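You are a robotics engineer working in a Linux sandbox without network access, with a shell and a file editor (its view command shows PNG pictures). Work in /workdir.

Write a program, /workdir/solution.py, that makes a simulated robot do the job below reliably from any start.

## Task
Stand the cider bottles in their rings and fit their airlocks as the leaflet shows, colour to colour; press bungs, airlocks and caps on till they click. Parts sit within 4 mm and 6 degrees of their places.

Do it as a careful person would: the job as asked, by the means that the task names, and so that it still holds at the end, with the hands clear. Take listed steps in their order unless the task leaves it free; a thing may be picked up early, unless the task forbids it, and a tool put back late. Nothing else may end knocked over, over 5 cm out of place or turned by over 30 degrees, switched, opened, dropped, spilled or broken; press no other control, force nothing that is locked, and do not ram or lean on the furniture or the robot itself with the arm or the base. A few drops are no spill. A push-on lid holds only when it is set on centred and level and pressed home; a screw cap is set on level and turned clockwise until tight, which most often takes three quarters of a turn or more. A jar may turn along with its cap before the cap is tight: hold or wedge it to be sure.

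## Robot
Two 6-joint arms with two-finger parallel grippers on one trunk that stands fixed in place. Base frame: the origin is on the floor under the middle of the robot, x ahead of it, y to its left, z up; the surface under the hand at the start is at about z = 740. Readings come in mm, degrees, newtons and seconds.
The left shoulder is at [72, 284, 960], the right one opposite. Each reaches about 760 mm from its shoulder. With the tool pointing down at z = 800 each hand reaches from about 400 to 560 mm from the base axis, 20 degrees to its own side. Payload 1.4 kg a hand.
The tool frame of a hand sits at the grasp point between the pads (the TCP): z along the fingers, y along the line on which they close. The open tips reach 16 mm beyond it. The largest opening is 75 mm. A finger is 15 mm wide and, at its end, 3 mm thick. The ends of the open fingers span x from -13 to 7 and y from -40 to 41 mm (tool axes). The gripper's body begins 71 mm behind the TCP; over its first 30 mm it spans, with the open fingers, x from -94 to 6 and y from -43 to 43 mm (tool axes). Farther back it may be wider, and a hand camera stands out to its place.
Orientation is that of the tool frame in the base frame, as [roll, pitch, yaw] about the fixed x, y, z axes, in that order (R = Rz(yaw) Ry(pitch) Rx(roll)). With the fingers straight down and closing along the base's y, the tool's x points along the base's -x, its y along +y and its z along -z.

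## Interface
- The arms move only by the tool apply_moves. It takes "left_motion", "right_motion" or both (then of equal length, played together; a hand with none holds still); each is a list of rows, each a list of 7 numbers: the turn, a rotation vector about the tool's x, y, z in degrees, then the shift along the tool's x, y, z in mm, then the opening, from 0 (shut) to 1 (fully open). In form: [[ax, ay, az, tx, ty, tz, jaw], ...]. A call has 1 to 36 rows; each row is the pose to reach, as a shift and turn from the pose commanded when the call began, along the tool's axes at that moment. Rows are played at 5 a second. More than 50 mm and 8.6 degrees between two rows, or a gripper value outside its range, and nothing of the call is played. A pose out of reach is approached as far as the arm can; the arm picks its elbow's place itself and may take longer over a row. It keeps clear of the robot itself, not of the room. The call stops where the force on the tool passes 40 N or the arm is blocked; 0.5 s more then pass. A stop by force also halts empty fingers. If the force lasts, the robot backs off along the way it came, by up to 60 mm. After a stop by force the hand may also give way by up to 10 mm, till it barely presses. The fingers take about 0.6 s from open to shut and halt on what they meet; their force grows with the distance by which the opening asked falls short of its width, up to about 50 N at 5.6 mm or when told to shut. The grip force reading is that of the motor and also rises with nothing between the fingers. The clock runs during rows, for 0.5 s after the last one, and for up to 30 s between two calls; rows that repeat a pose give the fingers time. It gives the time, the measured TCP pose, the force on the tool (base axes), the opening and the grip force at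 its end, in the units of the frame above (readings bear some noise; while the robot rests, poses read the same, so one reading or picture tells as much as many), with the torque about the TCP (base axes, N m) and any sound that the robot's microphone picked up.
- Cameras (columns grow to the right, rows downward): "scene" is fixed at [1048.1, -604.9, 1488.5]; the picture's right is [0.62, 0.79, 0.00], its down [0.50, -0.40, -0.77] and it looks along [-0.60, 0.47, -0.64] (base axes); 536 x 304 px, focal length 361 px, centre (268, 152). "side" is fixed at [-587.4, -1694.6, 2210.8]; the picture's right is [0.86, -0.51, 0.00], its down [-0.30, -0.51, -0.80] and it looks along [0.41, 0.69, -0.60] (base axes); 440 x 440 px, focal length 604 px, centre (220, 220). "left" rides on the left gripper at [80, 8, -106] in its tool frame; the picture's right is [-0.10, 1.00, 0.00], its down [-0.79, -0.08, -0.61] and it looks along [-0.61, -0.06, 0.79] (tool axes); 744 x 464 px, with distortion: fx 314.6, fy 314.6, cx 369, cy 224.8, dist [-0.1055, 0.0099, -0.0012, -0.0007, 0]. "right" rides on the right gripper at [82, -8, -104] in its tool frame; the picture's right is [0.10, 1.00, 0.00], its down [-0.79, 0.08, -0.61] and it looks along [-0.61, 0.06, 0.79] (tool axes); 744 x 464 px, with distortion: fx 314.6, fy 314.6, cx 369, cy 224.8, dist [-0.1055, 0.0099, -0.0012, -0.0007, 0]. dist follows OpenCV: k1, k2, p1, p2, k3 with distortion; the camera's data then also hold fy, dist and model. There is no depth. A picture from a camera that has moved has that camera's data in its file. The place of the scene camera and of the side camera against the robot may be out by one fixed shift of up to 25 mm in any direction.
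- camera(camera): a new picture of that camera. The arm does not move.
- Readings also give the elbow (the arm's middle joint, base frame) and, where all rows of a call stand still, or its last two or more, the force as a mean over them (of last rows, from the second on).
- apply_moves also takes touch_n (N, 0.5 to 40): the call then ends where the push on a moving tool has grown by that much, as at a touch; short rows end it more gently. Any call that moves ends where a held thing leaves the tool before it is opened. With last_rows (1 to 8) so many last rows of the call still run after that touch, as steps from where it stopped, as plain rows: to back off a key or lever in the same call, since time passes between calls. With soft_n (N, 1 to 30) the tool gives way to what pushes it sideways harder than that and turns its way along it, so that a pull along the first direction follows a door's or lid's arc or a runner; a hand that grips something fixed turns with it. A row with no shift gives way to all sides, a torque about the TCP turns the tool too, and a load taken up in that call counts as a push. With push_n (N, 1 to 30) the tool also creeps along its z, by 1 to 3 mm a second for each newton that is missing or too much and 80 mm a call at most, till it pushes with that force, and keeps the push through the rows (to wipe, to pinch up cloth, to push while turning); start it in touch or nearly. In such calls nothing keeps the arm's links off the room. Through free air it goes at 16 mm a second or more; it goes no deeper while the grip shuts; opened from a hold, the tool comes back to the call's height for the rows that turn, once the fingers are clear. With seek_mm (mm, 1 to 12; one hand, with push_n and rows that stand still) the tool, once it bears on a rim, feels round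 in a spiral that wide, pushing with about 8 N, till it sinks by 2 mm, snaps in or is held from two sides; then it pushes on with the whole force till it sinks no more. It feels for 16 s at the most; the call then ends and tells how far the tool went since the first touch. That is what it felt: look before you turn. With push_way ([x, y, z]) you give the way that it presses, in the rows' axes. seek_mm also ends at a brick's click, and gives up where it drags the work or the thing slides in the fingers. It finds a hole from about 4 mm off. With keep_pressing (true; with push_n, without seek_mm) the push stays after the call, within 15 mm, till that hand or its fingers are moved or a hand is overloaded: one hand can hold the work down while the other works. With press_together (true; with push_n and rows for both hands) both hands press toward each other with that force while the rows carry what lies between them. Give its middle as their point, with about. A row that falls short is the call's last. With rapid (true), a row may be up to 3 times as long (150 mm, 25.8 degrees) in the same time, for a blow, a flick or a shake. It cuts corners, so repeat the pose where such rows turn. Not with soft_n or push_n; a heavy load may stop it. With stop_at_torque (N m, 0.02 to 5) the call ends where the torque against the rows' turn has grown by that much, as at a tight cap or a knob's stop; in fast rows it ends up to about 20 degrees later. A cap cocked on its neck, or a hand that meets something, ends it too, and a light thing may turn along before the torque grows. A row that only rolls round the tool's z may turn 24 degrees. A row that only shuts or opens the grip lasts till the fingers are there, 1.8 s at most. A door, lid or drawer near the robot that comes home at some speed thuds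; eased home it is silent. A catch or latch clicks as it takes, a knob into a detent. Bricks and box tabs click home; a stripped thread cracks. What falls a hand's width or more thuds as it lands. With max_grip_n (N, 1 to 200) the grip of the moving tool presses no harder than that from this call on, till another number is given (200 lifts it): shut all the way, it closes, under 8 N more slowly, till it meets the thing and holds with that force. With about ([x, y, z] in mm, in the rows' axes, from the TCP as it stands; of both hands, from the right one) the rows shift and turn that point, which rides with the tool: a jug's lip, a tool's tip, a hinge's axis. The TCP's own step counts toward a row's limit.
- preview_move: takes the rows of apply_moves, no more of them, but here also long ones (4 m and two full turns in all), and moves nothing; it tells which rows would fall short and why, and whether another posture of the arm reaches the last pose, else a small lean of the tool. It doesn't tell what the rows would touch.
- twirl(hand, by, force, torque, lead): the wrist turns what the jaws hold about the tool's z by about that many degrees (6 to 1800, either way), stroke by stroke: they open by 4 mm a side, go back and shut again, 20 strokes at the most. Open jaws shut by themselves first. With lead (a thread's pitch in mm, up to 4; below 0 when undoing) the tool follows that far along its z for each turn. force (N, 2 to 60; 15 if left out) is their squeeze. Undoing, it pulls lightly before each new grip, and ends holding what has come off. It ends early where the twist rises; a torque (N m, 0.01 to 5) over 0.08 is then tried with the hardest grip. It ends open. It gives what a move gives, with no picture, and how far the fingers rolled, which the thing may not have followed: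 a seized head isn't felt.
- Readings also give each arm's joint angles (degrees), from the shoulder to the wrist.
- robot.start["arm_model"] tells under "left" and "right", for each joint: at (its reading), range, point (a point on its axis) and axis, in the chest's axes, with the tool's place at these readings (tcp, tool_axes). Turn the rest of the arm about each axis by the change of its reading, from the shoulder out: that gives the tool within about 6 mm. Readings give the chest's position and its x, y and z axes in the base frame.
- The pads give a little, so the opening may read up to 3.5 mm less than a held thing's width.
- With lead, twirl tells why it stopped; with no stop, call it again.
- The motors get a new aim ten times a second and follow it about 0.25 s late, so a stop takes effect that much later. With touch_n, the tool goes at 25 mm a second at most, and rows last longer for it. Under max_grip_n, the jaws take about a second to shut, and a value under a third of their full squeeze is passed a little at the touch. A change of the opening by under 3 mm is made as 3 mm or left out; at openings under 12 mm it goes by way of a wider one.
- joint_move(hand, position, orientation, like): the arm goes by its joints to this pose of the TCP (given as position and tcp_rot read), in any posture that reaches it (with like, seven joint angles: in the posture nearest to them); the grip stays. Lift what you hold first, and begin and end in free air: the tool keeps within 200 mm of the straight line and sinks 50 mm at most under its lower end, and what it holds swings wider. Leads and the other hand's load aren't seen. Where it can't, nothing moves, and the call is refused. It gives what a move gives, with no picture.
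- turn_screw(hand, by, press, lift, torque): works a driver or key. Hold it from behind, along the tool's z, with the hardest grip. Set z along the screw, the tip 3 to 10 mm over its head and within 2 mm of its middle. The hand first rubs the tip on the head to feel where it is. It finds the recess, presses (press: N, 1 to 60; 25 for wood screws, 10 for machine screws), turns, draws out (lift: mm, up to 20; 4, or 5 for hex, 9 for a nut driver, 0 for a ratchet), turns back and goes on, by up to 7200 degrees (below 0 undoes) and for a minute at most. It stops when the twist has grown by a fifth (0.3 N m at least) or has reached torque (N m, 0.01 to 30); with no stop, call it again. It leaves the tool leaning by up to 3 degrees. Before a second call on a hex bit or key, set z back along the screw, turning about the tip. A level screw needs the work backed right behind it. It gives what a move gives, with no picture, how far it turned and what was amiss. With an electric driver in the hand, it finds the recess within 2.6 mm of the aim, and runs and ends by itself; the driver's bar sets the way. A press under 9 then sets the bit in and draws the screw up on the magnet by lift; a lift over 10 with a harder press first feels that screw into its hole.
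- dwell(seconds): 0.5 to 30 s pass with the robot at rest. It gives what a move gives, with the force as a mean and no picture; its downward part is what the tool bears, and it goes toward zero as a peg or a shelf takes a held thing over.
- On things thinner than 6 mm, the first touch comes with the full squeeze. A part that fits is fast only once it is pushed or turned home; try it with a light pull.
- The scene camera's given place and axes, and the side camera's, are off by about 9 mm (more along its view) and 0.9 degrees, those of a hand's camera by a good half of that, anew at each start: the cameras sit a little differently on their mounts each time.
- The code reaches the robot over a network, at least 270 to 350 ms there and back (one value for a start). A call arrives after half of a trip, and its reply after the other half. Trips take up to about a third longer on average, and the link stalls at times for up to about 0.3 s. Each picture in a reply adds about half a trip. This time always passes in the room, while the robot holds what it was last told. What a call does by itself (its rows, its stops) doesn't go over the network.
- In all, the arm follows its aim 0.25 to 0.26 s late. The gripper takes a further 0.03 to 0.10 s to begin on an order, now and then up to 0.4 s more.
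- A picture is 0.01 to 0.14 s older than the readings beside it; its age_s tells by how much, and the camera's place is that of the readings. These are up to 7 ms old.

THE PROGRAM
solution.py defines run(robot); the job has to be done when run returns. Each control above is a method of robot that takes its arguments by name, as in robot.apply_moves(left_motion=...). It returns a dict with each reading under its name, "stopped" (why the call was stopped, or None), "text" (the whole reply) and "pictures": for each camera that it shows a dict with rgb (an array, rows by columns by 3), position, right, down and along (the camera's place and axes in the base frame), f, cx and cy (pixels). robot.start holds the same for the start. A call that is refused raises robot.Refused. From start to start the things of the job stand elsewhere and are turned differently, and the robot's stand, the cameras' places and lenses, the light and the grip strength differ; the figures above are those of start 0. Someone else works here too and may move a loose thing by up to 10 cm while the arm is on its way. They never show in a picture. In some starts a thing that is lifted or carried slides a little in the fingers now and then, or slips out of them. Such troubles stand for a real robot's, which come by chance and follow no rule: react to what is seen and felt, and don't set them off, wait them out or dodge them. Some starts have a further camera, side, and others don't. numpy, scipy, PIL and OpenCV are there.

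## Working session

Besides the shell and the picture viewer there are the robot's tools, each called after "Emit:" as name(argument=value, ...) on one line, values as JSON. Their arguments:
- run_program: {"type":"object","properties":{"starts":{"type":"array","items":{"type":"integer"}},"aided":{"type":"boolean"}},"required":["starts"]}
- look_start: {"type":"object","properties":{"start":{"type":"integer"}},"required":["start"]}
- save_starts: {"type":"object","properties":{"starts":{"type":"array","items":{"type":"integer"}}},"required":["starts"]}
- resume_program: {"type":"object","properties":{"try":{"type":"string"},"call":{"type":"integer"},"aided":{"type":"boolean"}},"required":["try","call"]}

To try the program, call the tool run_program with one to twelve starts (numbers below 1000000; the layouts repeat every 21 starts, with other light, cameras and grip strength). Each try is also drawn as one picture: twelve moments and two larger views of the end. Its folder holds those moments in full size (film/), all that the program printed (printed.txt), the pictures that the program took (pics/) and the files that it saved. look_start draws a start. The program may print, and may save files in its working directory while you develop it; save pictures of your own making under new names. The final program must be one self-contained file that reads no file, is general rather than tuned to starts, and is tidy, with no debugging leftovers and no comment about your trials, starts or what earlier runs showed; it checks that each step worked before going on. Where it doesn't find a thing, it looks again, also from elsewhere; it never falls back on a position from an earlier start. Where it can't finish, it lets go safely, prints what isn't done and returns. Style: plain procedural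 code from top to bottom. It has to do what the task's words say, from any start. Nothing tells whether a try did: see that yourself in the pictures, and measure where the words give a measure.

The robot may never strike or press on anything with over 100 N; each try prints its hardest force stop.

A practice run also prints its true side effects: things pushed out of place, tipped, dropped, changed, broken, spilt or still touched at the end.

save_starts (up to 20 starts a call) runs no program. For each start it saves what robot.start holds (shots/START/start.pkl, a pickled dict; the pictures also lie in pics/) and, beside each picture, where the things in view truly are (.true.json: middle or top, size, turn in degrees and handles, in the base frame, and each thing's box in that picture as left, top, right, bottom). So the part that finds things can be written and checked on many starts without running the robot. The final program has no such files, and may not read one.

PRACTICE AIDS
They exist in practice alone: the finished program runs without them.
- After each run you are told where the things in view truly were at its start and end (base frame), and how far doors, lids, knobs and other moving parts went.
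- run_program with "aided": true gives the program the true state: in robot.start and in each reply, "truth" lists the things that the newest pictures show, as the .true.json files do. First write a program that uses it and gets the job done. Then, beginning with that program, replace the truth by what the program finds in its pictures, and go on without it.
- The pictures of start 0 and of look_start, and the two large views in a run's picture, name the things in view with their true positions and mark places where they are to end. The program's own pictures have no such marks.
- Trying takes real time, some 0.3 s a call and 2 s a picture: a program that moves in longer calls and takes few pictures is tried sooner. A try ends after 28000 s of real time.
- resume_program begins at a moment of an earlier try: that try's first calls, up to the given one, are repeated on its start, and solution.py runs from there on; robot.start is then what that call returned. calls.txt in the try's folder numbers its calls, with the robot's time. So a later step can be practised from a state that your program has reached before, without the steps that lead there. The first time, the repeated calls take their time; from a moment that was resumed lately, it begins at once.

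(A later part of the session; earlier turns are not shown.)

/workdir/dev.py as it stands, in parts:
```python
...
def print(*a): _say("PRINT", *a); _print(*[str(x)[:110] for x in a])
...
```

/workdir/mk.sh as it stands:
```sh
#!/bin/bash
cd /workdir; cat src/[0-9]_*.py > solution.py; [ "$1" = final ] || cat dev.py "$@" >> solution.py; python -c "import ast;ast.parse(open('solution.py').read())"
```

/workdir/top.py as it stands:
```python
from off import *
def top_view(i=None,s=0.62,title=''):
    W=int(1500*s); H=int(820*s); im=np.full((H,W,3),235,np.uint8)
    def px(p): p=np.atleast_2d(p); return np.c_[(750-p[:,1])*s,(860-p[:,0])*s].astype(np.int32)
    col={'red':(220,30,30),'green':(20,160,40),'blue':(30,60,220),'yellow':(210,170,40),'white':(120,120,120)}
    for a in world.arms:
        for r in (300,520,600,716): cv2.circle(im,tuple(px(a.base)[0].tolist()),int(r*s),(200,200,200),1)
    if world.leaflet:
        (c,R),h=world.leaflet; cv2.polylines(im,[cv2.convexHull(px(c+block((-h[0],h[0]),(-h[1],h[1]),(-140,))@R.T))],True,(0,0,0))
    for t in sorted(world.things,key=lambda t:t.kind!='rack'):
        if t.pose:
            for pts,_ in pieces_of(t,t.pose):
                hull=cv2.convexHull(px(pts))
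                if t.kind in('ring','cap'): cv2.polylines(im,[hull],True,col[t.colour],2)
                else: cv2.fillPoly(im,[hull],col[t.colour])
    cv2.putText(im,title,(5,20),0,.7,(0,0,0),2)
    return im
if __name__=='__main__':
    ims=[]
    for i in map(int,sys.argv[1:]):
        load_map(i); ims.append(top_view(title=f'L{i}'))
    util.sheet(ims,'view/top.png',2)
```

```bash
cd /workdir && cat dev.py; cat slips.py; cat replay.py; cat t44.py; ls runs 2>/dev/null | tail -5; ls | head -100 | tr '\n' ' '
```

```text
# ======== development wrapper
import pickle as _pk, time as _time, traceback as _tb
_LOG, _TRACE = [], []
def _truth(thing):
    T = [t for t in (world.reply.get("truth") or []) if t["name"].split()[-1] == thing.kind and (thing.colour in ("white", "yellow") or t["name"].startswith(thing.colour))]
    if not T: return ""
    pose = compose(tool_pose(thing.holder), thing.pose) if thing.holder else thing.pose
    if pose is None: return " true%s" % [t["centre"] for t in T]
    c = middle_of(thing, pose); t = min(T, key=lambda t: norm(np.array(t["centre"]) - c))
    return " est%s t%.0f err%s t%s" % (c.round(1), between(pose[1][:, 2], Z), (c - t["centre"]).round(1), t["tilt"])
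def _say(*a): _TRACE.append("%3d %6.1f " % (len(_LOG), world.reply["t"]) + " ".join(map(str, a)))
def _name(t): return t.kind[:3] + "-" + t.colour[0] if hasattr(t, "kind") else t.name if hasattr(t, "name") else ""
_ask = ask
_CAP = [1150, 16]
def ask(control, **kw):
    if len(_LOG) >= _CAP[0] or sum("PRINT" in x for x in _TRACE) > _CAP[1]: raise KeyError("dev cap")
    reply = _ask(control, **kw)
    r = dict(reply); world.reply = {**world.reply, **r}
    r["pictures"] = {k: dict(p, rgb=cv2.imencode(".png", np.ascontiguousarray(p["rgb"]), [cv2.IMWRITE_PNG_COMPRESSION, 1])[1]) for k, p in (r.get("pictures") or {}).items()}
    _LOG.append((kw, r))
    if r.get("heard") or r.get("stopped"): _say("   HEARD/STOP", r.get("heard"), r.get("stopped"))
    return reply
def _wrap(name, after=None):
    f = globals()[name]
    def g(*a, **k):
        if not after: _say(name, *[_name(x) for x in a], (a[1].arm.name[0], place_of(a[1].arm, compose(ground_frame(a[0].pose), a[1].tool)).round().tolist(), a[1].girth) if name == "pick" else "")
        r = f(*a, **k)
        if after: _say("  ", name, after(r, *a))
        return r
    globals()[name] = g
for _n in ("inspect", "tow", "pick", "put_down", "insert", "press", "search", "recover", "survey"): _wrap(_n)
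_fits = {}
_fit = fit
def fit(view, thing, reach=None):
    m = _fit(view, thing, reach); _fits[thing.slot] = m; return m
def _m(t): m = t.seen or _fits.get(t.slot); return "[%.2f n%d s%.1f]" % (m.score, m.count, m.surprise) if m else "[none]"
_wrap("look", lambda r, arm, *w: " | ".join(_name(t) + ("" if t.seen else " UNSEEN") + _m(t) + _truth(t) for t in w))
_wrap("settle", lambda r, arm, pose, *a: "miss%s trim%s" % ((tool_pose(arm)[0] - pose[0]).round(1), arm.trim.round(1)))
for _n in ("dip", "hook_on"): _wrap(_n, lambda r, arm, mouth, R: "%s %s" % ((mouth - foot_of(arm))[2] > 2, (foot_of(arm) - mouth).round(1)))
_wrap("sink", lambda r, *a: r); _wrap("find_slid", lambda r, v, t: "%s %s" % (r and round(r.score, 2), _truth(t)))
_wrap("shows_float", lambda r, v, b: "%s %s" % (r, sample(v.rgb, project(v, on_axis(b, 221) + np.outer([4, 0], unit((b.pose[0] - v.camera[0]) * [1, 1, 0])) - np.outer([0, 25], Z))).round().tolist())); _wrap("find_askew", lambda r, v, t: "%s %s" % (bool(r), _truth(t)))
_wrap("set_jaws", lambda r, arm, *a: "w%.1f f%.1f" % (arm.width, world.reply[arm.name + "_finger_force"]))
_wrap("push_until_click", lambda r, *a: r)
_wrap("locate", lambda r, t, *a: "%s %s %s" % (_name(t), r and round(r.score, 2), _truth(t)))
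_print = print
def print(*a): _say("PRINT", *a); _print(*[str(x)[:110] for x in a])
_run = run
def run(robot):
    t0 = _time.process_time(); np.set_printoptions(suppress=True, linewidth=200)
    start = dict(robot.start, pictures={k: dict(p, rgb=None) for k, p in robot.start["pictures"].items()}); world.reply = robot.start
    try: _run(robot)
    except Exception: _print(_tb.format_exc()[-900:] if 'dev cap' not in _tb.format_exc()[-30:] else 'DEV CAP')
    _print("calls %d pics %d t %.0f cpu %.0f" % (len(_LOG), sum("camera" in k for k, _ in _LOG), world.reply["t"], _time.process_time() - t0))
    open("trace.txt", "w").write("\n".join(_TRACE) + "\n"); _pk.dump((start, _LOG), open("log.pkl", "wb"))
import sys,glob,pickle,numpy as np,re
for d in sorted(glob.glob('runs/0[234][0-9]_*/trace.txt')):
    if d[5:8]<sys.argv[1]: continue
    T=open(d).read().split('\n'); ev=[(i,l) for i,l in enumerate(T) if 'PRINT' in l and 'slipped' in l]
    if not ev: continue
    start,LOG=pickle.load(open(d.replace('trace.txt','log.pkl'),'rb'))
    for i,l in ev:
        w=l.split(); n=int(w[0]); col,kind=w[3],w[4].strip(':')
        pk=next(x for x in T[i::-1] if ' pick ' in x); npk=sum(' pick ' in x for x in T[:i]); t0=float(pk.split()[1])
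        k,r=next(x for x in LOG[n-1::-1] if 'camera' not in x[0]); h='left' if 'left_motion' in k else 'right'
        nxt=next((t for k2,r2 in LOG[n:] for t in r2.get('truth') or [] if t['name'].endswith(kind) and (kind=='float' and t['tilt']>10 or t['name'].startswith(col))),None)
        print(d[5:-10],col,kind,'pick#%d +%.0fs'%(npk,float(w[1])-t0),np.round(r[h+'_position']),(r.get('heard') or '')[:20],nxt and (nxt['centre'],nxt['tilt']))
"""python replay.py RUN n1 n2 ... : replays a run's own program on its log; pickles the world just before calls n (1-based) are answered"""
import sys,glob,pickle,cv2,os,copy
d=glob.glob(f'/workdir/runs/{sys.argv[1]}*')[0]; stops=sorted(map(int,sys.argv[2:]))
start,LOG=pickle.load(open(d+'/log.pkl','rb'))
src=open(d+'/solution.py').read()
G={'__name__':'__main__'}; exec(compile(src,'sol','exec'),G); Record=G['Record']; G['_print']=lambda *a:None
class Done(BaseException): pass
class Rb:
    class Refused(Exception): pass
    n=0
    def call(s,**kw):
        s.n+=1
        if s.n in stops:
            w=G['world']; pickle.dump({k:v for k,v in vars(w).items() if k not in('robot','reply')},open(f'/tmp/w_{sys.argv[1]}_{s.n}.pkl','wb'))
            if s.n==stops[-1]: raise Done
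        if s.n>len(LOG): print('past end'); raise Done
        k,r=LOG[s.n-1]
        if set(k)!=set(kw): print('diverged',s.n); raise Done
        return dict(r,pictures={h:dict(p,rgb=cv2.imdecode(p['rgb'],cv2.IMREAD_UNCHANGED)) for h,p in r['pictures'].items()})
    camera=apply_moves=call
rb=Rb(); rb.start=start; os.chdir('/tmp')
try: G['run'](rb)
except Done: pass
from off import *
import top
def W(run,n):
    vars(world).update(pickle.load(open(f'/tmp/w_{run}_{n}.pkl','rb')))
if __name__=='__main__':
    ims=[]
    for a in sys.argv[1:]:
        run,n=a.split(':'); W(run,n); ims.append(top.top_view(title=a))
    util.sheet(ims,'view/top.png',2)
036_start440
036_start445
036_start448
036_start453
036_start457
aim.py an1.py an2.py an3.py an4.py an5.py an6.py an7.py audit.py both.sh cal21.py cams.pkl crop.py ctx.sh cups.py dev.py dips.py e33.py e34.py ed.py elb.py ends.pkl ends2.pkl ends2.py ends3.py ends4.py ends5.py ends6.py ends7.py ends_032_start268.pkl ends_036_start420.pkl ends_036_start429.pkl ends_036_start433.pkl ends_036_start435.pkl ends_036_start440.pkl ends_036_start445.pkl ends_036_start448.pkl ends_036_start453.pkl ends_036_start457.pkl ends_data.py exp expo.py final_035.py fl.py fl2.py fl3.py fl4.py fl5.py fl6.py fo.py j.py kin.py kin0.py lay.pkl lay.py lc.py lf.py maps mk.sh mock.out mock.py mock_a.out mock_b.out msum.py o1 o2 off.py p.py p1.pkl p2.pkl pics ps.py replay.py rp.py runs shape1.py shape2.py shots slips.py solution.py src src_025 src_028 src_031 src_032 src_033 src_034 src_035 src_pre_p start0 stress_float.py synth.py t1.py t10.py t11.py t12.py t13.py t14.py t15.py t16.py 
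```

```bash
cd /workdir && bash mk.sh && timeout 550 python mock.py 1 2>&1 | tail -5; python -c "
import random; random.seed(5); s=[random.randrange(1000,1000000) for _ in range(9)]; print(s,[x%21 for x in s])"
```

```text
L1 bun-r:l32> TOWbung[ 76.  20. -51.][-48. -12.  -0.] bot-g:l36 bot-b:l36 bot-r:l36 bun-r:l16 bun-g:r42 bun-b:r40 air-r:r16> air-r:l-24 air-g:r-16 air-b:r16> air-b:l-24 flo-w:l56 flo-w:l50 flo-w:l36 cap-b:r46 cap-r:l24 cap-g:l42 OK | 403c 2595r 116p 32s
[654159, 268853, 778820, 376951, 834820, 724985, 989230, 883388, 776839] [9, 11, 14, 1, 7, 2, 4, 2, 7]
```

Emit:
run_program(starts=[654159,268853,778820,376951,834820,724985,989230,50123,3017], aided=true)

```text
start 654159: the program ran to its end; ended at 1288 s after 682 calls; force stops 0; side effects: none; picture: runs/037_start654159/film.png
truly, at the start (base frame, mm): red trial bottle middle [308.0, 357.0, 812.0], turned 43.0 degrees; airlock float middle [593.0, 228.0, 762.0], turned -39.0 degrees; green trial bottle middle [421.0, 272.0, 812.0], turned -125.0 degrees; airlock float middle [595.0, -16.0, 762.0], turned 85.0 degrees; blue trial bottle middle [365.0, 156.0, 812.0], turned -176.0 degrees; airlock float middle [710.0, -34.0, 762.0], turned 113.0 degrees; red bung middle [542.0, -431.0, 753.0], turned -129.0 degrees; red airlock middle [469.0, -431.0, 757.0], turned -168.0 degrees; red airlock cap middle [434.0, -288.0, 747.0], turned 81.0 degrees; green bung middle [683.0, -269.0, 753.0], turned -126.0 degrees; green airlock middle [552.0, -303.0, 757.0], turned 151.0 degrees; green airlock cap middle [359.0, 38.0, 747.0], turned -154.0 degrees; blue bung middle [678.0, 39.0, 753.0], turned 162.0 degrees; blue airlock middle [426.0, -196.0, 757.0], turned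 -142.0 degrees; blue airlock cap middle [282.0, -67.0, 747.0], turned -26.0 degrees
truly, at the end (base frame, mm): red trial bottle middle [501.0, 199.0, 832.0], turned -3.0 degrees; airlock float middle [499.0, 0.0, 959.0], turned -42.0 degrees; green trial bottle middle [500.0, 100.0, 832.0], turned -146.0 degrees; airlock float middle [498.0, 97.0, 959.0], turned 43.0 degrees; blue trial bottle middle [500.0, -1.0, 832.0], turned 162.0 degrees; airlock float middle [501.0, 200.0, 959.0], turned 173.0 degrees; red bung middle [501.0, 199.0, 906.0], turned -40.0 degrees; red airlock middle [501.0, 199.0, 944.0], turned 174.0 degrees; red airlock cap middle [501.0, 199.0, 983.0], turned 126.0 degrees; green bung middle [500.0, 100.0, 906.0], turned -82.0 degrees; green airlock middle [500.0, 100.0, 944.0], turned -179.0 degrees; green airlock cap middle [500.0, 100.0, 983.0], turned -136.0 degrees; blue bung middle [500.0, -1.0, 906.0], turned 123.0 degrees; blue airlock middle [500.0, -1.0, 944.0], turned -129.0 degrees; blue airlock cap middle [500.0, -1.0, 983.0], turned 9.0 degrees
All three bottles are fitted.
calls 682 pics 144 t 1288 cpu 93

start 268853: the program ran to its end; ended at 1122 s after 601 calls; force stops 0; side effects: none; picture: runs/037_start268853/film.png
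truly, at the start (base frame, mm): red trial bottle middle [500.0, 321.0, 812.0], turned 119.0 degrees; airlock float middle [456.0, -482.0, 762.0], turned 139.0 degrees; green trial bottle middle [604.0, 411.0, 812.0], turned -73.0 degrees; airlock float middle [342.0, -225.0, 762.0], turned 5.0 degrees; blue trial bottle middle [681.0, 137.0, 812.0], turned -54.0 degrees; airlock float middle [320.0, -400.0, 762.0], turned -173.0 degrees; red bung middle [754.0, -285.0, 753.0], turned 109.0 degrees; red airlock middle [483.0, -361.0, 757.0], turned -176.0 degrees; red airlock cap middle [451.0, -229.0, 747.0], turned -177.0 degrees; green bung middle [566.0, -329.0, 753.0], turned 58.0 degrees; green airlock middle [619.0, -227.0, 757.0], turned -5.0 degrees; green airlock cap middle [509.0, -557.0, 747.0], turned -62.0 degrees; blue bung middle [539.0, -268.0, 753.0], turned -8.0 degrees; blue airlock middle [367.0, -424.0, 757.0], turned -100.0 degrees; blue airlock cap middle [676.0, -194.0, 747.0], turned 58.0 degrees
truly, at the end (base frame, mm): red trial bottle middle [549.0, 50.0, 832.0], turned 89.0 degrees; airlock float middle [549.0, 49.0, 959.0], turned 180.0 degrees; green trial bottle middle [551.0, -51.0, 832.0], turned -119.0 degrees; airlock float middle [550.0, -51.0, 959.0], turned 32.0 degrees; blue trial bottle middle [549.0, -150.0, 832.0], turned -108.0 degrees; airlock float middle [547.0, -150.0, 959.0], turned -109.0 degrees; red bung middle [549.0, 50.0, 906.0], turned 142.0 degrees; red airlock middle [549.0, 50.0, 944.0], turned -154.0 degrees; red airlock cap middle [549.0, 50.0, 983.0], turned -150.0 degrees; green bung middle [551.0, -51.0, 906.0], turned 88.0 degrees; green airlock middle [551.0, -51.0, 944.0], turned -96.0 degrees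; green airlock cap middle [551.0, -51.0, 983.0], turned -8.0 degrees; blue bung middle [549.0, -150.0, 906.0], turned 4.0 degrees; blue airlock middle [549.0, -150.0, 944.0], turned -162.0 degrees; blue airlock cap middle [549.0, -150.0, 983.0], turned 56.0 degrees
green airlock: it has moved
green cap: it has moved
All three bottles are fitted.
calls 601 pics 132 t 1121 cpu 80

start 778820: the program ran to its end; ended at 1346 s after 782 calls; force stops 0; side effects: none; picture: runs/037_start778820/film.png
truly, at the start (base frame, mm): red trial bottle middle [368.0, 550.0, 812.0], turned 108.0 degrees; airlock float middle [358.0, 218.0, 762.0], turned 39.0 degrees; green trial bottle middle [354.0, 387.0, 812.0], turned -4.0 degrees; airlock float middle [605.0, 234.0, 762.0], turned 9.0 degrees; blue trial bottle middle [604.0, 587.0, 812.0], turned -83.0 degrees; airlock float middle [438.0, -203.0, 762.0], turned -47.0 degrees; red bung middle [683.0, -26.0, 753.0], turned 3.0 degrees; red airlock middle [684.0, 112.0, 757.0], turned -55.0 degrees; red airlock cap middle [298.0, 132.0, 747.0], turned -91.0 degrees; green bung middle [529.0, -97.0, 753.0], turned -172.0 degrees; green airlock middle [473.0, 3.0, 757.0], turned 82.0 degrees; green airlock cap middle [387.0, 12.0, 747.0], turned 8.0 degrees; blue bung middle [445.0, -88.0, 753.0], turned -100.0 degrees; blue airlock middle [298.0, 134.0, 771.0], turned -143.0 degrees; blue airlock cap middle [681.0, 290.0, 747.0], turned -100.0 degrees; airlock rack middle [610.0, 0.0, 755.0], turned -90.0 degrees
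truly, at the end (base frame, mm): red trial bottle middle [499.0, 398.0, 832.0], turned 80.0 degrees; airlock float middle [500.0, 197.0, 959.0], turned 24.0 degrees; green trial bottle middle [500.0, 299.0, 832.0], turned -18.0 degrees; airlock float middle [498.0, 398.0, 959.0], turned -29.0 degrees; blue trial bottle middle [501.0, 199.0, 832.0], turned -123.0 degrees; airlock float middle [498.0, 299.0, 959.0], turned 7.0 degrees; red bung middle [499.0, 398.0, 906.0], turned 35.0 degrees; red airlock middle [499.0, 398.0, 944.0], turned -136.0 degrees; red airlock cap middle [499.0, 398.0, 983.0], turned -33.0 degrees; green bung middle [500.0, 299.0, 906.0], turned -133.0 degrees; green airlock middle [500.0, 299.0, 944.0], turned -162.0 degrees; green airlock cap middle [500.0, 299.0, 983.0], turned 48.0 degrees; blue bung middle [501.0, 199.0, 906.0], turned -87.0 degrees; blue airlock middle [501.0, 199.0, 944.0], turned 149.0 degrees; blue airlock cap middle [501.0, 199.0, 983.0], turned -114.0 degrees
green airlock: it does not go in
white float: it lies badly in the fingers
All three bottles are fitted.
calls 782 pics 175 t 1346 cpu 107

start 376951: the program ran to its end; ended at 1252 s after 658 calls; force stops 0; side effects: none; picture: runs/037_start376951/film.png
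truly, at the start (base frame, mm): red trial bottle middle [383.0, 270.0, 812.0], turned 114.0 degrees; airlock float middle [385.0, 109.0, 762.0], turned 156.0 degrees; green trial bottle middle [633.0, 67.0, 812.0], turned -15.0 degrees; airlock float middle [437.0, -283.0, 762.0], turned 41.0 degrees; blue trial bottle middle [666.0, 365.0, 812.0], turned 40.0 degrees; airlock float middle [503.0, -267.0, 762.0], turned 58.0 degrees; red bung middle [576.0, -28.0, 753.0], turned -114.0 degrees; red airlock middle [452.0, -200.0, 757.0], turned -46.0 degrees; red airlock cap middle [372.0, -11.0, 747.0], turned -5.0 degrees; green bung middle [728.0, -132.0, 753.0], turned -27.0 degrees; green airlock middle [400.0, -365.0, 757.0], turned 130.0 degrees; green airlock cap middle [285.0, -328.0, 747.0], turned 9.0 degrees; blue bung middle [694.0, -278.0, 753.0], turned -174.0 degrees; blue airlock middle [339.0, -335.0, 757.0], turned -46.0 degrees; blue airlock cap middle [672.0, -54.0, 747.0], turned 130.0 degrees; airlock rack middle [610.0, -200.0, 755.0], turned -90.0 degrees
truly, at the end (base frame, mm): red trial bottle middle [500.0, 199.0, 832.0], turned 105.0 degrees; airlock float middle [500.0, 3.0, 959.0], turned 133.0 degrees; green trial bottle middle [501.0, 100.0, 832.0], turned -16.0 degrees; blue trial bottle middle [499.0, 2.0, 832.0], turned -1.0 degrees; airlock float middle [499.0, 200.0, 959.0], turned 47.0 degrees; red bung middle [500.0, 199.0, 906.0], turned -116.0 degrees; red airlock middle [500.0, 199.0, 944.0], turned -162.0 degrees; red airlock cap middle [500.0, 199.0, 983.0], turned 27.0 degrees; green bung middle [501.0, 100.0, 906.0], turned 1.0 degrees; green airlock middle [501.0, 100.0, 944.0], turned -136.0 degrees; green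 airlock cap middle [501.0, 100.0, 983.0], turned 56.0 degrees; blue bung middle [499.0, 2.0, 906.0], turned -102.0 degrees; blue airlock middle [499.0, 2.0, 944.0], turned 167.0 degrees; blue airlock cap middle [499.0, 2.0, 983.0], turned 141.0 degrees
white float: it lies badly in the fingers
All three bottles are fitted.
calls 658 pics 142 t 1252 cpu 84

start 834820: the program ran to its end; ended at 1335 s after 666 calls; force stops 0; side effects: none; picture: runs/037_start834820/film.png
truly, at the start (base frame, mm): red trial bottle middle [254.0, 376.0, 812.0], turned 31.0 degrees; airlock float middle [604.0, -92.0, 762.0], turned -86.0 degrees; green trial bottle middle [430.0, 594.0, 812.0], turned -20.0 degrees; airlock float middle [556.0, 168.0, 762.0], turned 19.0 degrees; blue trial bottle middle [586.0, 613.0, 812.0], turned -75.0 degrees; airlock float middle [474.0, 174.0, 762.0], turned 59.0 degrees; red bung middle [401.0, -42.0, 753.0], turned 84.0 degrees; red airlock middle [432.0, 13.0, 757.0], turned -82.0 degrees; red airlock cap middle [628.0, -162.0, 747.0], turned 27.0 degrees; green bung middle [543.0, -220.0, 753.0], turned 33.0 degrees; green airlock middle [612.0, -4.0, 757.0], turned -33.0 degrees; green airlock cap middle [341.0, 30.0, 747.0], turned -33.0 degrees; blue bung middle [688.0, -75.0, 753.0], turned 176.0 degrees; blue airlock middle [642.0, 153.0, 757.0], turned 104.0 degrees; blue airlock cap middle [580.0, 283.0, 747.0], turned 23.0 degrees; airlock rack middle [547.0, 46.0, 755.0], turned -86.0 degrees
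truly, at the end (base frame, mm): red trial bottle middle [450.0, 450.0, 832.0], turned 1.0 degrees; airlock float middle [453.0, 449.0, 959.0], turned 14.0 degrees; green trial bottle middle [449.0, 351.0, 832.0], turned -52.0 degrees; airlock float middle [446.0, 350.0, 959.0], turned 102.0 degrees; blue trial bottle middle [450.0, 250.0, 832.0], turned -114.0 degrees; airlock float middle [449.0, 251.0, 959.0], turned 9.0 degrees; red bung middle [450.0, 450.0, 906.0], turned 161.0 degrees; red airlock middle [450.0, 450.0, 944.0], turned -146.0 degrees; red airlock cap middle [450.0, 450.0, 983.0], turned 122.0 degrees; green bung middle [449.0, 351.0, 906.0], turned 82.0 degrees; green airlock middle [449.0, 351.0, 944.0], turned 177.0 degrees; green airlock cap middle [449.0, 351.0, 983.0], turned 16.0 degrees; blue bung middle [450.0, 250.0, 906.0], turned -127.0 degrees; blue airlock middle [450.0, 250.0, 944.0], turned -134.0 degrees; blue airlock cap middle [450.0, 250.0, 983.0], turned 78.0 degrees
blue airlock: it slipped from the fingers
red airlock: it has moved
All three bottles are fitted.
calls 666 pics 151 t 1335 cpu 112

start 724985: the program ran to its end; ended at 1288 s after 696 calls; force stops 0; side effects: none; picture: runs/037_start724985/film.png
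truly, at the start (base frame, mm): red trial bottle middle [652.0, 566.0, 812.0], turned 3.0 degrees; airlock float middle [710.0, 194.0, 762.0], turned 17.0 degrees; green trial bottle middle [315.0, 297.0, 812.0], turned -94.0 degrees; airlock float middle [415.0, 122.0, 762.0], turned -8.0 degrees; blue trial bottle middle [375.0, 572.0, 812.0], turned -60.0 degrees; airlock float middle [585.0, 269.0, 762.0], turned -3.0 degrees; red bung middle [609.0, -137.0, 753.0], turned -59.0 degrees; red airlock middle [635.0, 155.0, 757.0], turned -158.0 degrees; red airlock cap middle [327.0, 11.0, 747.0], turned 59.0 degrees; green bung middle [443.0, -168.0, 753.0], turned -64.0 degrees; green airlock middle [638.0, -220.0, 757.0], turned -63.0 degrees; green airlock cap middle [320.0, 140.0, 747.0], turned -121.0 degrees; blue bung middle [489.0, -104.0, 753.0], turned 65.0 degrees; blue airlock middle [409.0, 203.0, 757.0], turned -126.0 degrees; blue airlock cap middle [645.0, 331.0, 747.0], turned 136.0 degrees
truly, at the end (base frame, mm): red trial bottle middle [501.0, 399.0, 832.0], turned -9.0 degrees; airlock float middle [500.0, 399.0, 959.0], turned 39.0 degrees; green trial bottle middle [500.0, 300.0, 832.0], turned -73.0 degrees; airlock float middle [498.0, 201.0, 959.0], turned 6.0 degrees; blue trial bottle middle [498.0, 200.0, 832.0], turned -114.0 degrees; airlock float middle [500.0, 300.0, 959.0], turned -6.0 degrees; red bung middle [501.0, 399.0, 906.0], turned -2.0 degrees; red airlock middle [501.0, 399.0, 944.0], turned -130.0 degrees; red airlock cap middle [501.0, 399.0, 983.0], turned 120.0 degrees; green bung middle [500.0, 300.0, 906.0], turned -15.0 degrees; green airlock middle [500.0, 300.0, 944.0], turned 161.0 degrees; green airlock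 cap middle [500.0, 300.0, 983.0], turned -87.0 degrees; blue bung middle [498.0, 200.0, 906.0], turned 94.0 degrees; blue airlock middle [498.0, 200.0, 944.0], turned -173.0 degrees; blue airlock cap middle [498.0, 200.0, 983.0], turned 120.0 degrees
All three bottles are fitted.
calls 696 pics 150 t 1288 cpu 104

start 989230: the program ran to its end; ended at 1211 s after 625 calls; force stops 0; side effects: none; picture: runs/037_start989230/film.png
truly, at the start (base frame, mm): red trial bottle middle [329.0, 678.0, 812.0], turned 75.0 degrees; airlock float middle [726.0, 338.0, 762.0], turned -26.0 degrees; green trial bottle middle [-4.0, 742.0, 812.0], turned 27.0 degrees; airlock float middle [488.0, 293.0, 762.0], turned 170.0 degrees; blue trial bottle middle [74.0, 649.0, 812.0], turned -171.0 degrees; airlock float middle [388.0, 488.0, 762.0], turned -143.0 degrees; red bung middle [565.0, 44.0, 753.0], turned 175.0 degrees; red airlock middle [415.0, 274.0, 757.0], turned -98.0 degrees; red airlock cap middle [762.0, 189.0, 747.0], turned 41.0 degrees; green bung middle [542.0, 524.0, 753.0], turned 126.0 degrees; green airlock middle [520.0, 426.0, 757.0], turned 73.0 degrees; green airlock cap middle [508.0, 204.0, 747.0], turned 159.0 degrees; blue bung middle [418.0, 106.0, 753.0], turned -105.0 degrees; blue airlock middle [488.0, 600.0, 758.0], turned 126.0 degrees; blue airlock cap middle [484.0, 545.0, 747.0], turned 132.0 degrees
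truly, at the end (base frame, mm): red trial bottle middle [247.0, 531.0, 832.0], turned 67.0 degrees; airlock float middle [247.0, 531.0, 959.0], turned 19.0 degrees; green trial bottle middle [319.0, 461.0, 832.0], turned -43.0 degrees; airlock float middle [319.0, 460.0, 959.0], turned -157.0 degrees; blue trial bottle middle [389.0, 389.0, 832.0], turned 118.0 degrees; airlock float middle [391.0, 388.0, 959.0], turned 125.0 degrees; red bung middle [247.0, 531.0, 906.0], turned -107.0 degrees; red airlock middle [247.0, 531.0, 944.0], turned -157.0 degrees; red airlock cap middle [247.0, 531.0, 983.0], turned 102.0 degrees; green bung middle [319.0, 461.0, 906.0], turned 136.0 degrees; green airlock middle [319.0, 461.0, 944.0], turned 174.0 degrees; green airlock cap middle [319.0, 461.0, 983.0], turned -157.0 degrees; blue bung middle [389.0, 389.0, 906.0], turned -72.0 degrees; blue airlock middle [389.0, 389.0, 944.0], turned -152.0 degrees; blue airlock cap middle [389.0, 389.0, 983.0], turned 108.0 degrees
white float: no free way
All three bottles are fitted.
calls 625 pics 143 t 1211 cpu 109

start 50123: the program ran to its end; ended at 1318 s after 702 calls; force stops 0; side effects: none; picture: runs/037_start50123/film.png
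truly, at the start (base frame, mm): red trial bottle middle [336.0, 601.0, 812.0], turned -147.0 degrees; airlock float middle [589.0, 341.0, 762.0], turned -104.0 degrees; green trial bottle middle [341.0, 416.0, 812.0], turned 172.0 degrees; airlock float middle [657.0, 234.0, 762.0], turned 175.0 degrees; blue trial bottle middle [533.0, 605.0, 812.0], turned 163.0 degrees; airlock float middle [611.0, 180.0, 762.0], turned 178.0 degrees; red bung middle [371.0, -103.0, 753.0], turned -57.0 degrees; red airlock middle [652.0, -193.0, 757.0], turned -106.0 degrees; red airlock cap middle [553.0, -139.0, 747.0], turned -11.0 degrees; green bung middle [704.0, 79.0, 753.0], turned 66.0 degrees; green airlock middle [390.0, 129.0, 757.0], turned 32.0 degrees; green airlock cap middle [275.0, 57.0, 747.0], turned 32.0 degrees; blue bung middle [471.0, -232.0, 753.0], turned 153.0 degrees; blue airlock middle [470.0, -45.0, 757.0], turned 46.0 degrees; blue airlock cap middle [676.0, 171.0, 747.0], turned 6.0 degrees; airlock rack middle [610.0, 0.0, 755.0], turned -90.0 degrees
truly, at the end (base frame, mm): red trial bottle middle [501.0, 400.0, 832.0], turned 178.0 degrees; airlock float middle [501.0, 301.0, 959.0], turned -99.0 degrees; green trial bottle middle [500.0, 300.0, 832.0], turned 149.0 degrees; airlock float middle [501.0, 402.0, 959.0], turned -165.0 degrees; blue trial bottle middle [500.0, 199.0, 832.0], turned 117.0 degrees; airlock float middle [499.0, 199.0, 959.0], turned 107.0 degrees; red bung middle [501.0, 400.0, 906.0], turned 8.0 degrees; red airlock middle [501.0, 400.0, 944.0], turned 162.0 degrees; red airlock cap middle [501.0, 400.0, 983.0], turned 45.0 degrees; green bung middle [500.0, 300.0, 906.0], turned 86.0 degrees; green airlock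 middle [500.0, 300.0, 944.0], turned 15.0 degrees; green airlock cap middle [500.0, 300.0, 983.0], turned 88.0 degrees; blue bung middle [500.0, 199.0, 906.0], turned 159.0 degrees; blue airlock middle [500.0, 199.0, 944.0], turned 109.0 degrees; blue airlock cap middle [500.0, 199.0, 983.0], turned -24.0 degrees
green airlock: it is not where it was
All three bottles are fitted.
calls 702 pics 154 t 1318 cpu 95

start 3017: the program ran to its end; ended at 1197 s after 643 calls; force stops 0; side effects: none; picture: runs/037_start3017/film.png
truly, at the start (base frame, mm): red trial bottle middle [368.0, 550.0, 812.0], turned 108.0 degrees; airlock float middle [358.0, 218.0, 762.0], turned 39.0 degrees; green trial bottle middle [354.0, 387.0, 812.0], turned -4.0 degrees; airlock float middle [605.0, 234.0, 762.0], turned 9.0 degrees; blue trial bottle middle [604.0, 587.0, 812.0], turned -83.0 degrees; airlock float middle [438.0, -203.0, 762.0], turned -47.0 degrees; red bung middle [683.0, -26.0, 753.0], turned 3.0 degrees; red airlock middle [684.0, 112.0, 757.0], turned -55.0 degrees; red airlock cap middle [298.0, 132.0, 747.0], turned -91.0 degrees; green bung middle [529.0, -97.0, 753.0], turned -172.0 degrees; green airlock middle [473.0, 3.0, 757.0], turned 82.0 degrees; green airlock cap middle [387.0, 12.0, 747.0], turned 8.0 degrees; blue bung middle [445.0, -88.0, 753.0], turned -100.0 degrees; blue airlock middle [298.0, 134.0, 771.0], turned -143.0 degrees; blue airlock cap middle [681.0, 290.0, 747.0], turned -100.0 degrees; airlock rack middle [610.0, 0.0, 755.0], turned -90.0 degrees
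truly, at the end (base frame, mm): red trial bottle middle [500.0, 399.0, 832.0], turned 81.0 degrees; airlock float middle [498.0, 201.0, 959.0], turned 22.0 degrees; green trial bottle middle [499.0, 299.0, 832.0], turned -21.0 degrees; airlock float middle [498.0, 398.0, 959.0], turned -31.0 degrees; blue trial bottle middle [500.0, 200.0, 832.0], turned -123.0 degrees; airlock float middle [497.0, 300.0, 959.0], turned 17.0 degrees; red bung middle [500.0, 399.0, 906.0], turned 32.0 degrees; red airlock middle [500.0, 399.0, 944.0], turned -175.0 degrees; red airlock cap middle [500.0, 399.0, 983.0], turned -31.0 degrees; green bung middle [499.0, 299.0, 906.0], turned -134.0 degrees; green airlock middle [499.0, 299.0, 944.0], turned -158.0 degrees; green airlock cap middle [499.0, 299.0, 983.0], turned 50.0 degrees; blue bung middle [500.0, 200.0, 906.0], turned -88.0 degrees; blue airlock middle [500.0, 200.0, 944.0], turned 157.0 degrees; blue airlock cap middle [500.0, 200.0, 983.0], turned -113.0 degrees
All three bottles are fitted.
calls 643 pics 145 t 1197 cpu 88
```

```bash
cd /workdir && cat ctx.sh tr.sh; ./ctx.sh 037_start778820 "does not go in" 50 3 | cut -c1-190
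```

```text
#!/bin/bash
# ctx.sh RUN pattern before after [nth]
n=$(grep "PRINT.*$2" runs/$1*/trace.txt | sed -n "${5:-1}p" | awk '{print $1}'); ./tr.sh $1 $((n-$3)) $((n+$4)) | cut -c1-135
#!/bin/bash
# tr.sh RUNDIRPREFIX from to
awk -v a=$2 -v b=$3 '$1>=a && $1<=b' /workdir/runs/$1*/trace.txt | sed -E 's/ est\[[^]]*\]//g; s/ +/ /g; s/\[ /[/g; s/\. / /g' | cut -c1-170
408 729.5 settle miss[0 0 0.2] trim[0.3 -0.1 0.1 -0.3 0.2 -0 ]
409 730.6 dip True [1.5 1 -2.3]
411 732.7 look air-g[0.77 n90 s1.0] t5 err[-3.5 1.2 0.8] t12 | bot-g UNSEEN[0.39 n53 s2.3] t0 err[0.4 0.7 0.7] t2
412 735.1 sink False
414 736.5 look air-g[0.78 n105 s1.4] t1 err[-3.6 1.1 1.1] t7 | bot-g[0.92 n79 s2.1] t0 err[2.5 0.7 1.7] t0
420 743.6 settle miss[0.1 -0.5 0.4] trim[0.1 -0 -0 -0.4 0.2 -0.1]
421 744.8 dip False [1.7 -0.9 -1.8]
423 746.2 find_slid None t1 err[-3.8 1.3 -0 ] t9
423 746.2 look air-g[0.68 n92 s1.1] t1 err[-3.8 1.3 -0 ] t9 | bot-g[0.96 n75 s1.9] t0 err[2.6 0.7 1.7] t0
425 749.5 settle miss[-0.1 0.2 0.6] trim[0.2 -0 0.1 -0.5 0.2 -0 ]
426 750.7 dip True [1.2 -0.7 -2.2]
428 752.7 find_slid None t7 err[-2.7 1.5 0.5] t12
428 752.7 look air-g[0.72 n83 s2.1] t7 err[-2.7 1.5 0.5] t12 | bot-g UNSEEN[0.40 n53 s1.7] t0 err[0.6 0.7 0.7] t2
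429 755.2 sink False
431 756.6 look air-g[0.77 n106 s2.1] t3 err[-2.7 1.4 0.9] t4 | bot-g[0.91 n79 s2.3] t0 err[2.6 0.8 1.7] t0
434 760.7 settle miss[0.4 -0.2 -0.9] trim[0.1 0.1 0 -0.5 -0 0.1]
435 761.9 dip False [2.1 -0.7 -1.5]
437 763.3 look air-g[0.74 n101 s1.3] t1 err[-2.7 0.9 0.6] t7 | bot-g[0.92 n76 s1.5] t0 err[2.6 0.8 1.7] t0
439 766.6 settle miss[0.5 -0 -0.6] trim[0.3 0.1 0.1 -0.3 0.4 0.2]
440 767.8 dip False [2 0.1 -1.3]
442 769.2 look air-g[0.74 n102 s1.6] t2 err[-2.5 1.8 1 ] t6 | bot-g[0.93 n80 s1.6] t0 err[2.6 0.8 1.7] t0
448 776.4 settle miss[-0.2 0.6 -0.3] trim[0.3 -0.1 0.2 -0.3 0.1 -0 ]
449 777.6 dip False [1.1 -0.5 -1.7]
451 779.0 find_slid None t0 err[-2.5 2 0.7] t8
451 779.0 look air-g[0.68 n92 s1.3] t0 err[-2.5 2 0.7] t8 | bot-g[0.94 n77 s2.7] t0 err[2.7 0.8 1.7] t0
453 782.4 settle miss[-0.2 -0.1 -0.1] trim[0.3 0.1 -0 -0.4 0.3 -0.1]
454 783.6 dip False [1.3 0.7 -1.6]
456 785.0 look air-g[0.79 n108 s1.8] t0 err[-3.2 1.1 0.8] t8 | bot-g[0.89 n74 s1.4] t0 err[2.7 0.8 1.7] t0
457 787.3 settle miss[0.3 -0.3 -0.1] trim[0.3 0.1 -0 -0.4 0.3 -0.1]
458 788.5 dip False [2.2 -0.1 -1.8]
458 788.5 PRINT green airlock: it does not go in
458 788.5 recover 
459 790.1 put_down left 
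460 790.1 look air-g[0.80 n109 s1.3] t1 err[-2.7 1.7 1.1] t8
```

```bash
cd /workdir && ./ctx.sh 037_start778820 "lies badly" 8 8 | cut -c1-190; echo; ./ctx.sh 037_start376951 "lies badly" 8 8 | cut -c1-190; echo; ./ctx.sh 037_start989230 "no free way" 8 8 | cut -c1-190; python cups.py 037_start376951:501,100
```

```text
608 1059.3 look flo-w[0.99 n73 s0.9] t0 err[-0.9 -2.6 1.2] t0
610 1061.9 look flo-w[0.99 n83 s1.1] t0 err[-0.6 -3.2 1.2] t0
612 1065.1 settle miss[-0.3 0.1 0.1] trim[0.1 0.1 0.2 -0.3 -0.1 0.1]
613 1067.9 set_jaws w21.1 f15.4
614 1070.3 insert left bot-g 
615 1070.3 look flo-w[0.88 n79 s3.9] t1 err[0.6 -3.4 1.7] t0
615 1070.3 PRINT white float: it lies badly in the fingers
615 1070.3 recover 
616 1072.4 put_down left 
617 1072.4 look flo-w[0.90 n81 s1.0] t1 err[0.6 -2.2 2.3] t0
621 1090.8 look flo-w[0.89 n80 s1.6] t1 err[2.6 5 0.7] t1
622 1092.9 settle miss[-0.9 -0.7 1.3] trim[0 0 0 0 0 0.]

439 859.4 look flo-w[1.00 n83 s2.0] t0 err[-1 -1.3 0.5] t0
441 862.1 look flo-w[0.99 n89 s2.1] t0 err[-0.7 -1.9 0.4] t0
443 865.8 settle miss[0.7 0.2 -0.2] trim[-0.1 -0.3 0.5 0.2 -0 0 ]
444 868.6 set_jaws w20.5 f13.3
445 871.3 insert left bot-r 
446 871.3 look flo-w[0.90 n81 s1.2] t3 err[-0.4 -5.8 -1 ] t0
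446 871.3 PRINT white float: it lies badly in the fingers
446 871.3 recover 
447 873.7 put_down left 
448 873.7 look flo-w[0.96 n86 s0.7] t4 err[-0.4 -1.3 1.1] t1
452 890.9 look flo-w[0.83 n75 s0.8] t4 err[1.7 2.6 -0.5] t1
453 893.0 settle miss[0.6 -0.9 -0 ] trim[0 0 0 0 0 0.]

461 905.9 look flo-w[1.00 n43 s0.5] t0 err[1.7 -0.6 -0.4] t0
463 908.7 look flo-w[0.89 n49 s0.5] t0 err[1.5 -0.5 -0.4] t0
465 912.2 settle miss[0.3 0.3 -1.1] trim[0.2 0.3 -0.5 0.4 0.1 0.1]
466 915.3 set_jaws w21.0 f13.9
467 917.6 put_down left 
468 917.6 look flo-w[0.75 n48 s1.6] t0 err[1.8 0.2 0.5] t0
468 917.6 PRINT white float: no free way
468 917.6 recover 
469 927.2 put_down left 
470 927.2 look flo-w[0.82 n53 s0.5] t1 err[1.4 -0.1 -0.7] t0
474 945.9 look flo-w[0.82 n53 s0.8] t0 err[1.2 2.9 -1.3] t0
476 949.2 settle miss[0.2 0.1 0.1] trim[0 0.3 -0.7 0.4 0.1 0.1]
```

View /workdir/view/a.png

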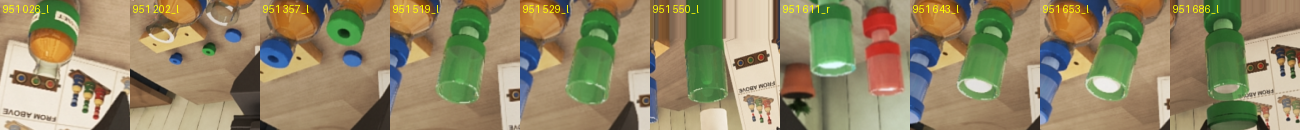

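```bash
cd /workdir && ./tr.sh 037_start778820 375 408; ./tr.sh 037_start778820 458 510 | grep -v settle
```

```text
375 692.0 dip False [2.6 0.2 -0.9]
377 693.4 look air-g[0.76 n101 s1.3] t1 err[-0.9 1.1 1 ] t4 | bot-g[0.93 n82 s1.5] t0 err[2.3 0.3 1.6] t0
383 700.3 settle miss[-0.8 -0.5 -1.4] trim[-0 -0.1 0.3 -0.4 -0.2 0.1]
384 701.5 dip False [2.1 -0.4 -1.8]
386 702.9 find_slid None t0 err[-0.5 1 1 ] t4
386 702.9 look air-g[0.68 n90 s0.9] t0 err[-0.5 1 1 ] t4 | bot-g[0.97 n85 s1.2] t0 err[2.3 0.3 1.6] t0
388 706.0 settle miss[-0.5 0.1 -0.5] trim[0.1 0.1 0.1 -0.4 -0.2 -0 ]
389 707.2 dip False [3 0.4 -0.3]
391 708.6 look air-g[0.77 n103 s1.2] t0 err[-1.1 1.2 0.9] t5 | bot-g[0.94 n81 s1.1] t0 err[2.4 0.3 1.6] t0
394 712.9 settle miss[-0.2 -0 0.1] trim[0.1 -0.2 0.2 -0.4 0.1 -0.3]
395 714.1 dip True [1.8 0.2 -2 ]
397 716.1 look air-g[0.76 n91 s1.0] t2 err[-2.2 1.8 1.2] t8 | bot-g UNSEEN[0.33 n34 s2.5] t0 err[-2.6 0.4 -0.4] t4
398 718.5 sink False
400 719.7 look air-g[0.72 n98 s1.7] t2 err[-2.9 1.5 1 ] t6 | bot-g[0.86 n75 s3.4] t0 err[2.5 0.5 1.6] t0
401 721.7 settle miss[-0 -0.2 0.9] trim[0.1 -0.2 0.2 -0.4 0.1 -0.3]
402 722.9 dip False [0.6 -0.3 -1.6]
404 724.3 look air-g[0.75 n102 s1.4] t1 err[-3.6 1.7 0.4] t9 | bot-g[0.94 n78 s2.2] t0 err[2.5 0.6 1.6] t0
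408 729.5 settle miss[0 0 0.2] trim[0.3 -0.1 0.1 -0.3 0.2 -0 ]
458 788.5 dip False [2.2 -0.1 -1.8]
458 788.5 PRINT green airlock: it does not go in
458 788.5 recover 
459 790.1 put_down left 
460 790.1 look air-g[0.80 n109 s1.3] t1 err[-2.7 1.7 1.1] t8
463 799.2 look air-g[0.94 n128 s1.2] t90 err[-1.9 3 3.7] t83
466 804.5 set_jaws w53.3 f0.1
467 806.3 pick air-g ('l', [48.0, 359.0, 761.0, 0.0, -20.0, 0.0], np.float64(34.0))
469 808.0 look air-g[0.93 n107 s1.8] t93 err[-0.5 2.8 -0.4] t91
471 810.7 look air-g[0.90 n114 s1.5] t92 err[-0.5 3.1 -0.4] t91
475 817.8 set_jaws w33.5 f18.1
476 820.0 insert left bot-g 
477 820.0 look air-g[0.93 n126 s1.4] t94 err[-1.2 3 2.3] t91
480 828.7 look air-g[0.75 n100 s1.1] t1 err[-0.1 1.3 1.9] t2 | bot-g[0.92 n81 s1.4] t0 err[3 0.9 1.7] t0
482 831.1 look air-g[0.77 n102 s0.9] t0 err[-0 1.2 1.3] t3 | bot-g[0.83 n73 s2.0] t0 err[2.6 1.1 1.7] t0
486 836.5 dip False [2.9 0.6 -0.8]
488 838.0 look air-g[0.75 n99 s0.7] t0 err[0 1.8 1.3] t3 | bot-g[0.94 n89 s1.1] t0 err[2.6 1.1 1.7] t0
491 842.2 dip False [2 0.3 -1.1]
493 843.6 look air-g[0.77 n103 s0.9] t1 err[-0.4 1.9 1.3] t3 | bot-g[0.92 n81 s1.3] t0 err[2.5 1.1 1.7] t0
497 849.1 dip True [-2 0.1 -4.3]
499 851.1 look air-g[0.78 n76 s2.3] t5 err[-1.6 0.9 1.3] t2 | bot-g[0.84 n66 s4.2] t0 err[1.6 1.1 0.7] t1
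499 851.1 sink True
500 853.3 set_jaws w53.3 f0.1
501 855.1 press air-g left 
504 861.0 look air-g[0.92 n66 s0.7] t1 err[2.1 1.2 0.3] t0 | bot-g[0.92 n56 s3.5] t0 err[1.5 1.2 1.7] t0
508 868.3 set_jaws w33.0 f35.8
```

```bash
cd /workdir && python slips.py 024 2>&1 | grep -v "^036.*float" | cut -c1-140 | tail -40; sed -n 395,453p src/2_see.py
```

```text
028_start213 red airlock pick#14 +48s [386. 433. 784.]  ([326.0, 252.0, 757.0], 91)
028_start213 blue cap pick#19 +46s [ 404. -344.  780.]  ([665.0, -56.0, 747.0], 0)
028_start214 green bottle pick#2 +35s [-116.  634.  925.]  ([-156.0, 639.0, 773.0], 90)
030_start212 blue bottle pick#5 +21s [ 426.  512. 1081.] thud ([348.0, 613.0, 773.0], 90)
030_start222 green airlock pick#11 +33s [350. 119. 784.]  ([329.0, 95.0, 757.0], 91)
036_start420 blue airlock pick#7 +23s [ 600. -147.  798.]  ([595.0, -156.0, 757.0], 91)
036_start440 red airlock pick#8 +30s [332. 141. 845.]  ([339.0, 111.0, 757.0], 91)
036_start453 blue bung pick#11 +23s [ 490. -278.  849.]  ([392.0, -325.0, 754.0], 63)
036_start453 blue airlock pick#13 +31s [298.  10. 845.]  ([311.0, -2.0, 757.0], 91)
037_start834820 blue airlock pick#10 +26s [644. 149. 798.]  ([623.0, 136.0, 757.0], 91)
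        twist = prior @ pull
        pose = moved(start, twist)
        if span != 2:
            line = outline(view, thing, pose, glare)
            if len(line.points) < 10:
                return None
    good = found & (np.abs(misses) < 0.7 + 0.2 * scale)
    return Record(score=good.mean(), count=good.sum(), surprise=np.sqrt(max(pull @ twist, 0)), pose=pose, line=line,
                  A=A, pull=pull, weight=ease @ info)


def in_plain_view(view, thing, pose):
    """A mask of the pixels at which neither the hand nor a nearer thing would hide this thing."""
    free = (view.behind_palm if thing.holder else view.behind_hand) == 0
    return free & ((view.nearest > norm(pose[0] - view.camera[0])) | (view.owner == thing.slot))


def looks_right(view, thing, match):
    """Whether a fitted outline is filled as this kind of thing would be."""
    if thing.colour != "white":
        floor, least, most = {"ring": (0.25, 0.15, 0.92), "bottle": (0.08, 0.55, 1)}.get(thing.kind, (0.08, 0.7, 1))
        region = match.line.coloured[match.line.ids] & in_plain_view(view, thing, match.pose)
        inside = unpacked(view.tints[thing.colour][region])
        if not len(inside) or not least <= (inside > floor).mean() <= most:
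            return False
    return thing.holder is not None or ends_agree(view, thing, match.pose) >= 0


def shines_white(view, thing, match):
    """Whether a fitted outline is pale all over and, where the light falls on it, whiter than the table."""
    inside = view.rgb[(match.line.ids > 0) & in_plain_view(view, thing, match.pose)].astype(float)
    if not len(inside) or np.percentile(inside.min(1) / (inside.max(1) + 1), 25) < 0.68:
        return False
    lit = inside[inside[:, 2] >= np.percentile(inside[:, 2], 88)].mean(0)
    return lit.min() > 0.82 * lit.max() and lit[2] > min(1.12 * np.median(view.rgb[:200:4, ::4, 2]), 245)


def ends_agree(view, thing, pose):
    """1 if a picture shows a thing's ends as they would be in this pose, -1 if it shows them otherwise, else 0."""
    kind, (p, R) = thing.kind, pose
    if is_fallen_bottle(thing, pose):
        return cider_agrees(view, thing, pose)
    for end, sign in ((LENGTH[kind], 1), (0, -1)) if kind in ("bung", "cap", "float") else ():
        if sign * R[:, 2] @ unit(view.camera[0] - p - end * R[:, 2]) > 0.4:
            verdict = (shows_hollow if kind == "float" else shows_bore)(view, thing, pose, end)
            return verdict if kind == "bung" or kind == "float" and not end else -verdict
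    return 0


def shows_bore(view, thing, pose, end):
    """1 if a picture shows a narrow hole in this end of a thing, -1 if it shows none, 0 if the end is hidden."""
    pixels = project(view, pose[0] + (Z * end + np.vstack([0 * X, lathe((0, 11.5 if end else 8.5))])) @ pose[1].T)
    if not lookup(in_plain_view(view, thing, pose), pixels)[0]:
        return 0
    light = sample(view.rgb, pixels).sum(1)
    see_through = thing.kind == "bung" and unpacked(lookup(view.tints[thing.colour], pixels))[0] < 0.08
    return 1 if see_through or light[0] < 0.82 * np.median(light[1:]) else -1
```

```bash
cd /workdir && ./ctx.sh 036_start448 "no free place" 12 12 | grep -v settle | head -40; cat off.py | head -40
```

```text
579 1160.7 sink False
581 1162.2 find_slid None t2 err[-0.7 1 0.5] t171
581 1162.2 look flo-w[0.67 n60 s1.8] t2 err[-0.7 1 0.5] t171 | bot-g[0.88 n49 s1.4] t0 err[3.9 1 1.2] t0
584 1167.2 dip False [3.7 0.2 -0.1]
586 1168.7 find_slid None t2 err[-0.8 0.1 0.4] t169
586 1168.7 look flo-w[0.66 n59 s1.8] t2 err[-0.8 0.1 0.4] t169 | bot-g[0.87 n52 s1.5] t0 err[3.9 1 1.2] t0
588 1172.5 dip False [2.3 0.7 -1.3]
588 1172.5 PRINT white float: it does not go in
588 1172.5 recover 
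589 1174.2 put_down left 
590 1174.2 look flo-w[0.73 n66 s1.8] t1 err[-1.5 0.5 -0.2] t172
590 1174.2 PRINT white float: no free place to put it down
590 1174.2 recover 
591 1176.9 put_down left 
592 1176.9 find_slid None t1 err[-1.4 0.7 0.2] t172
592 1176.9 look flo-w[0.67 n60 s2.1] t1 err[-1.4 0.7 0.2] t172
592 1176.9 PRINT white float: no free place to put it down
592 1176.9 recover 
593 1179.6 put_down left 
594 1179.6 find_slid None t2 err[-2.1 1.4 -0.5] t172
594 1179.6 look flo-w[0.68 n61 s2.3] t2 err[-2.1 1.4 -0.5] t172
594 1179.6 PRINT white float: no free place to put it down
594 1179.6 recover 
595 1182.4 put_down left 
596 1182.4 find_slid 0.81 t1 err[5.4 1.7 2.3] t172
596 1182.4 look flo-w[0.81 n73 s2.7] t1 err[5.4 1.7 2.3] t172
599 1191.7 look flo-w[0.81 n73 s2.0] t110 err[3.9 3.1 -5 ] t83
import sys, glob, time, pickle
import util
for f in sorted(glob.glob('/workdir/src/[0-9]_*.py')): exec(compile(open(f).read(),f,'exec'))
np.set_printoptions(precision=2,suppress=True,linewidth=190)
def views_of(L):
    V=[]
    for l in L:
        take_readings(l['r']); V.append(make_view(world.arms[l['hand']=='right'],l['pic']))
    return V
def true_things(T):
    out=[]
    for t in T:
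        w=t['name'].split(); kind=w[-1]; colour={'float':'white','rack':'yellow'}.get(kind,w[0]); c=np.array(t['centre'],float)
        if kind=='airlock': R=turn(Z*(t['yaw']+90))@turn(Y*-t['tilt']); p=c-41*R[:,2]
        else: R=turn(Z*t['yaw']); p=c.copy(); p[2]=t['foot_top_z'][0]
        out.append((kind,colour,p,R))
    return out
def draw(view,lines,scale=1):
    im=cv2.resize(view.rgb,None,fx=scale,fy=scale,interpolation=cv2.INTER_CUBIC)
    for px,col in lines:
        for u,v in px: cv2.circle(im,(int((u+.5)*scale),int((v+.5)*scale)),0 if scale<2 else 1,col,-1)
    return im
def anchor(i,kinds=('bung','cap','bottle','airlock','float')):
    T=true_things(util.truth(i)); used=[]
    for k,c,p,R in T:
        if k not in kinds: continue
        t=next((t for t in world.things if t.kind==k and t.colour==c and t.pose is None),None)
        if t is not None and not any(u==(k,c) and norm(p-q)<5 for u,q in used): assume(t,(p,R),[.3,.3,.3,.3,.3,.3]); used.append(((k,c),p))
def overlay(view,scale=1,things=None):
    place_camera(view); mark_hidden(view); lines=[]
    for t in things or world.things:
        if t.pose:
            l=outline(view,t,pose_in(view,t))
            if len(l.points):
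                o,f=edge_offsets(view,t.colour,l,2); g=f&(abs(o)<1)
                lines+=[(l.pixels[g],(255,255,0)),(l.pixels[~g],(255,0,255))]
    im=draw(view,lines,scale)
    for c in cv2.findContours(view.behind_hand,cv2.RETR_LIST,cv2.CHAIN_APPROX_NONE)[0]: cv2.polylines(im,[c*scale],True,(0,255,255))
    return im
def load_map(i):
```

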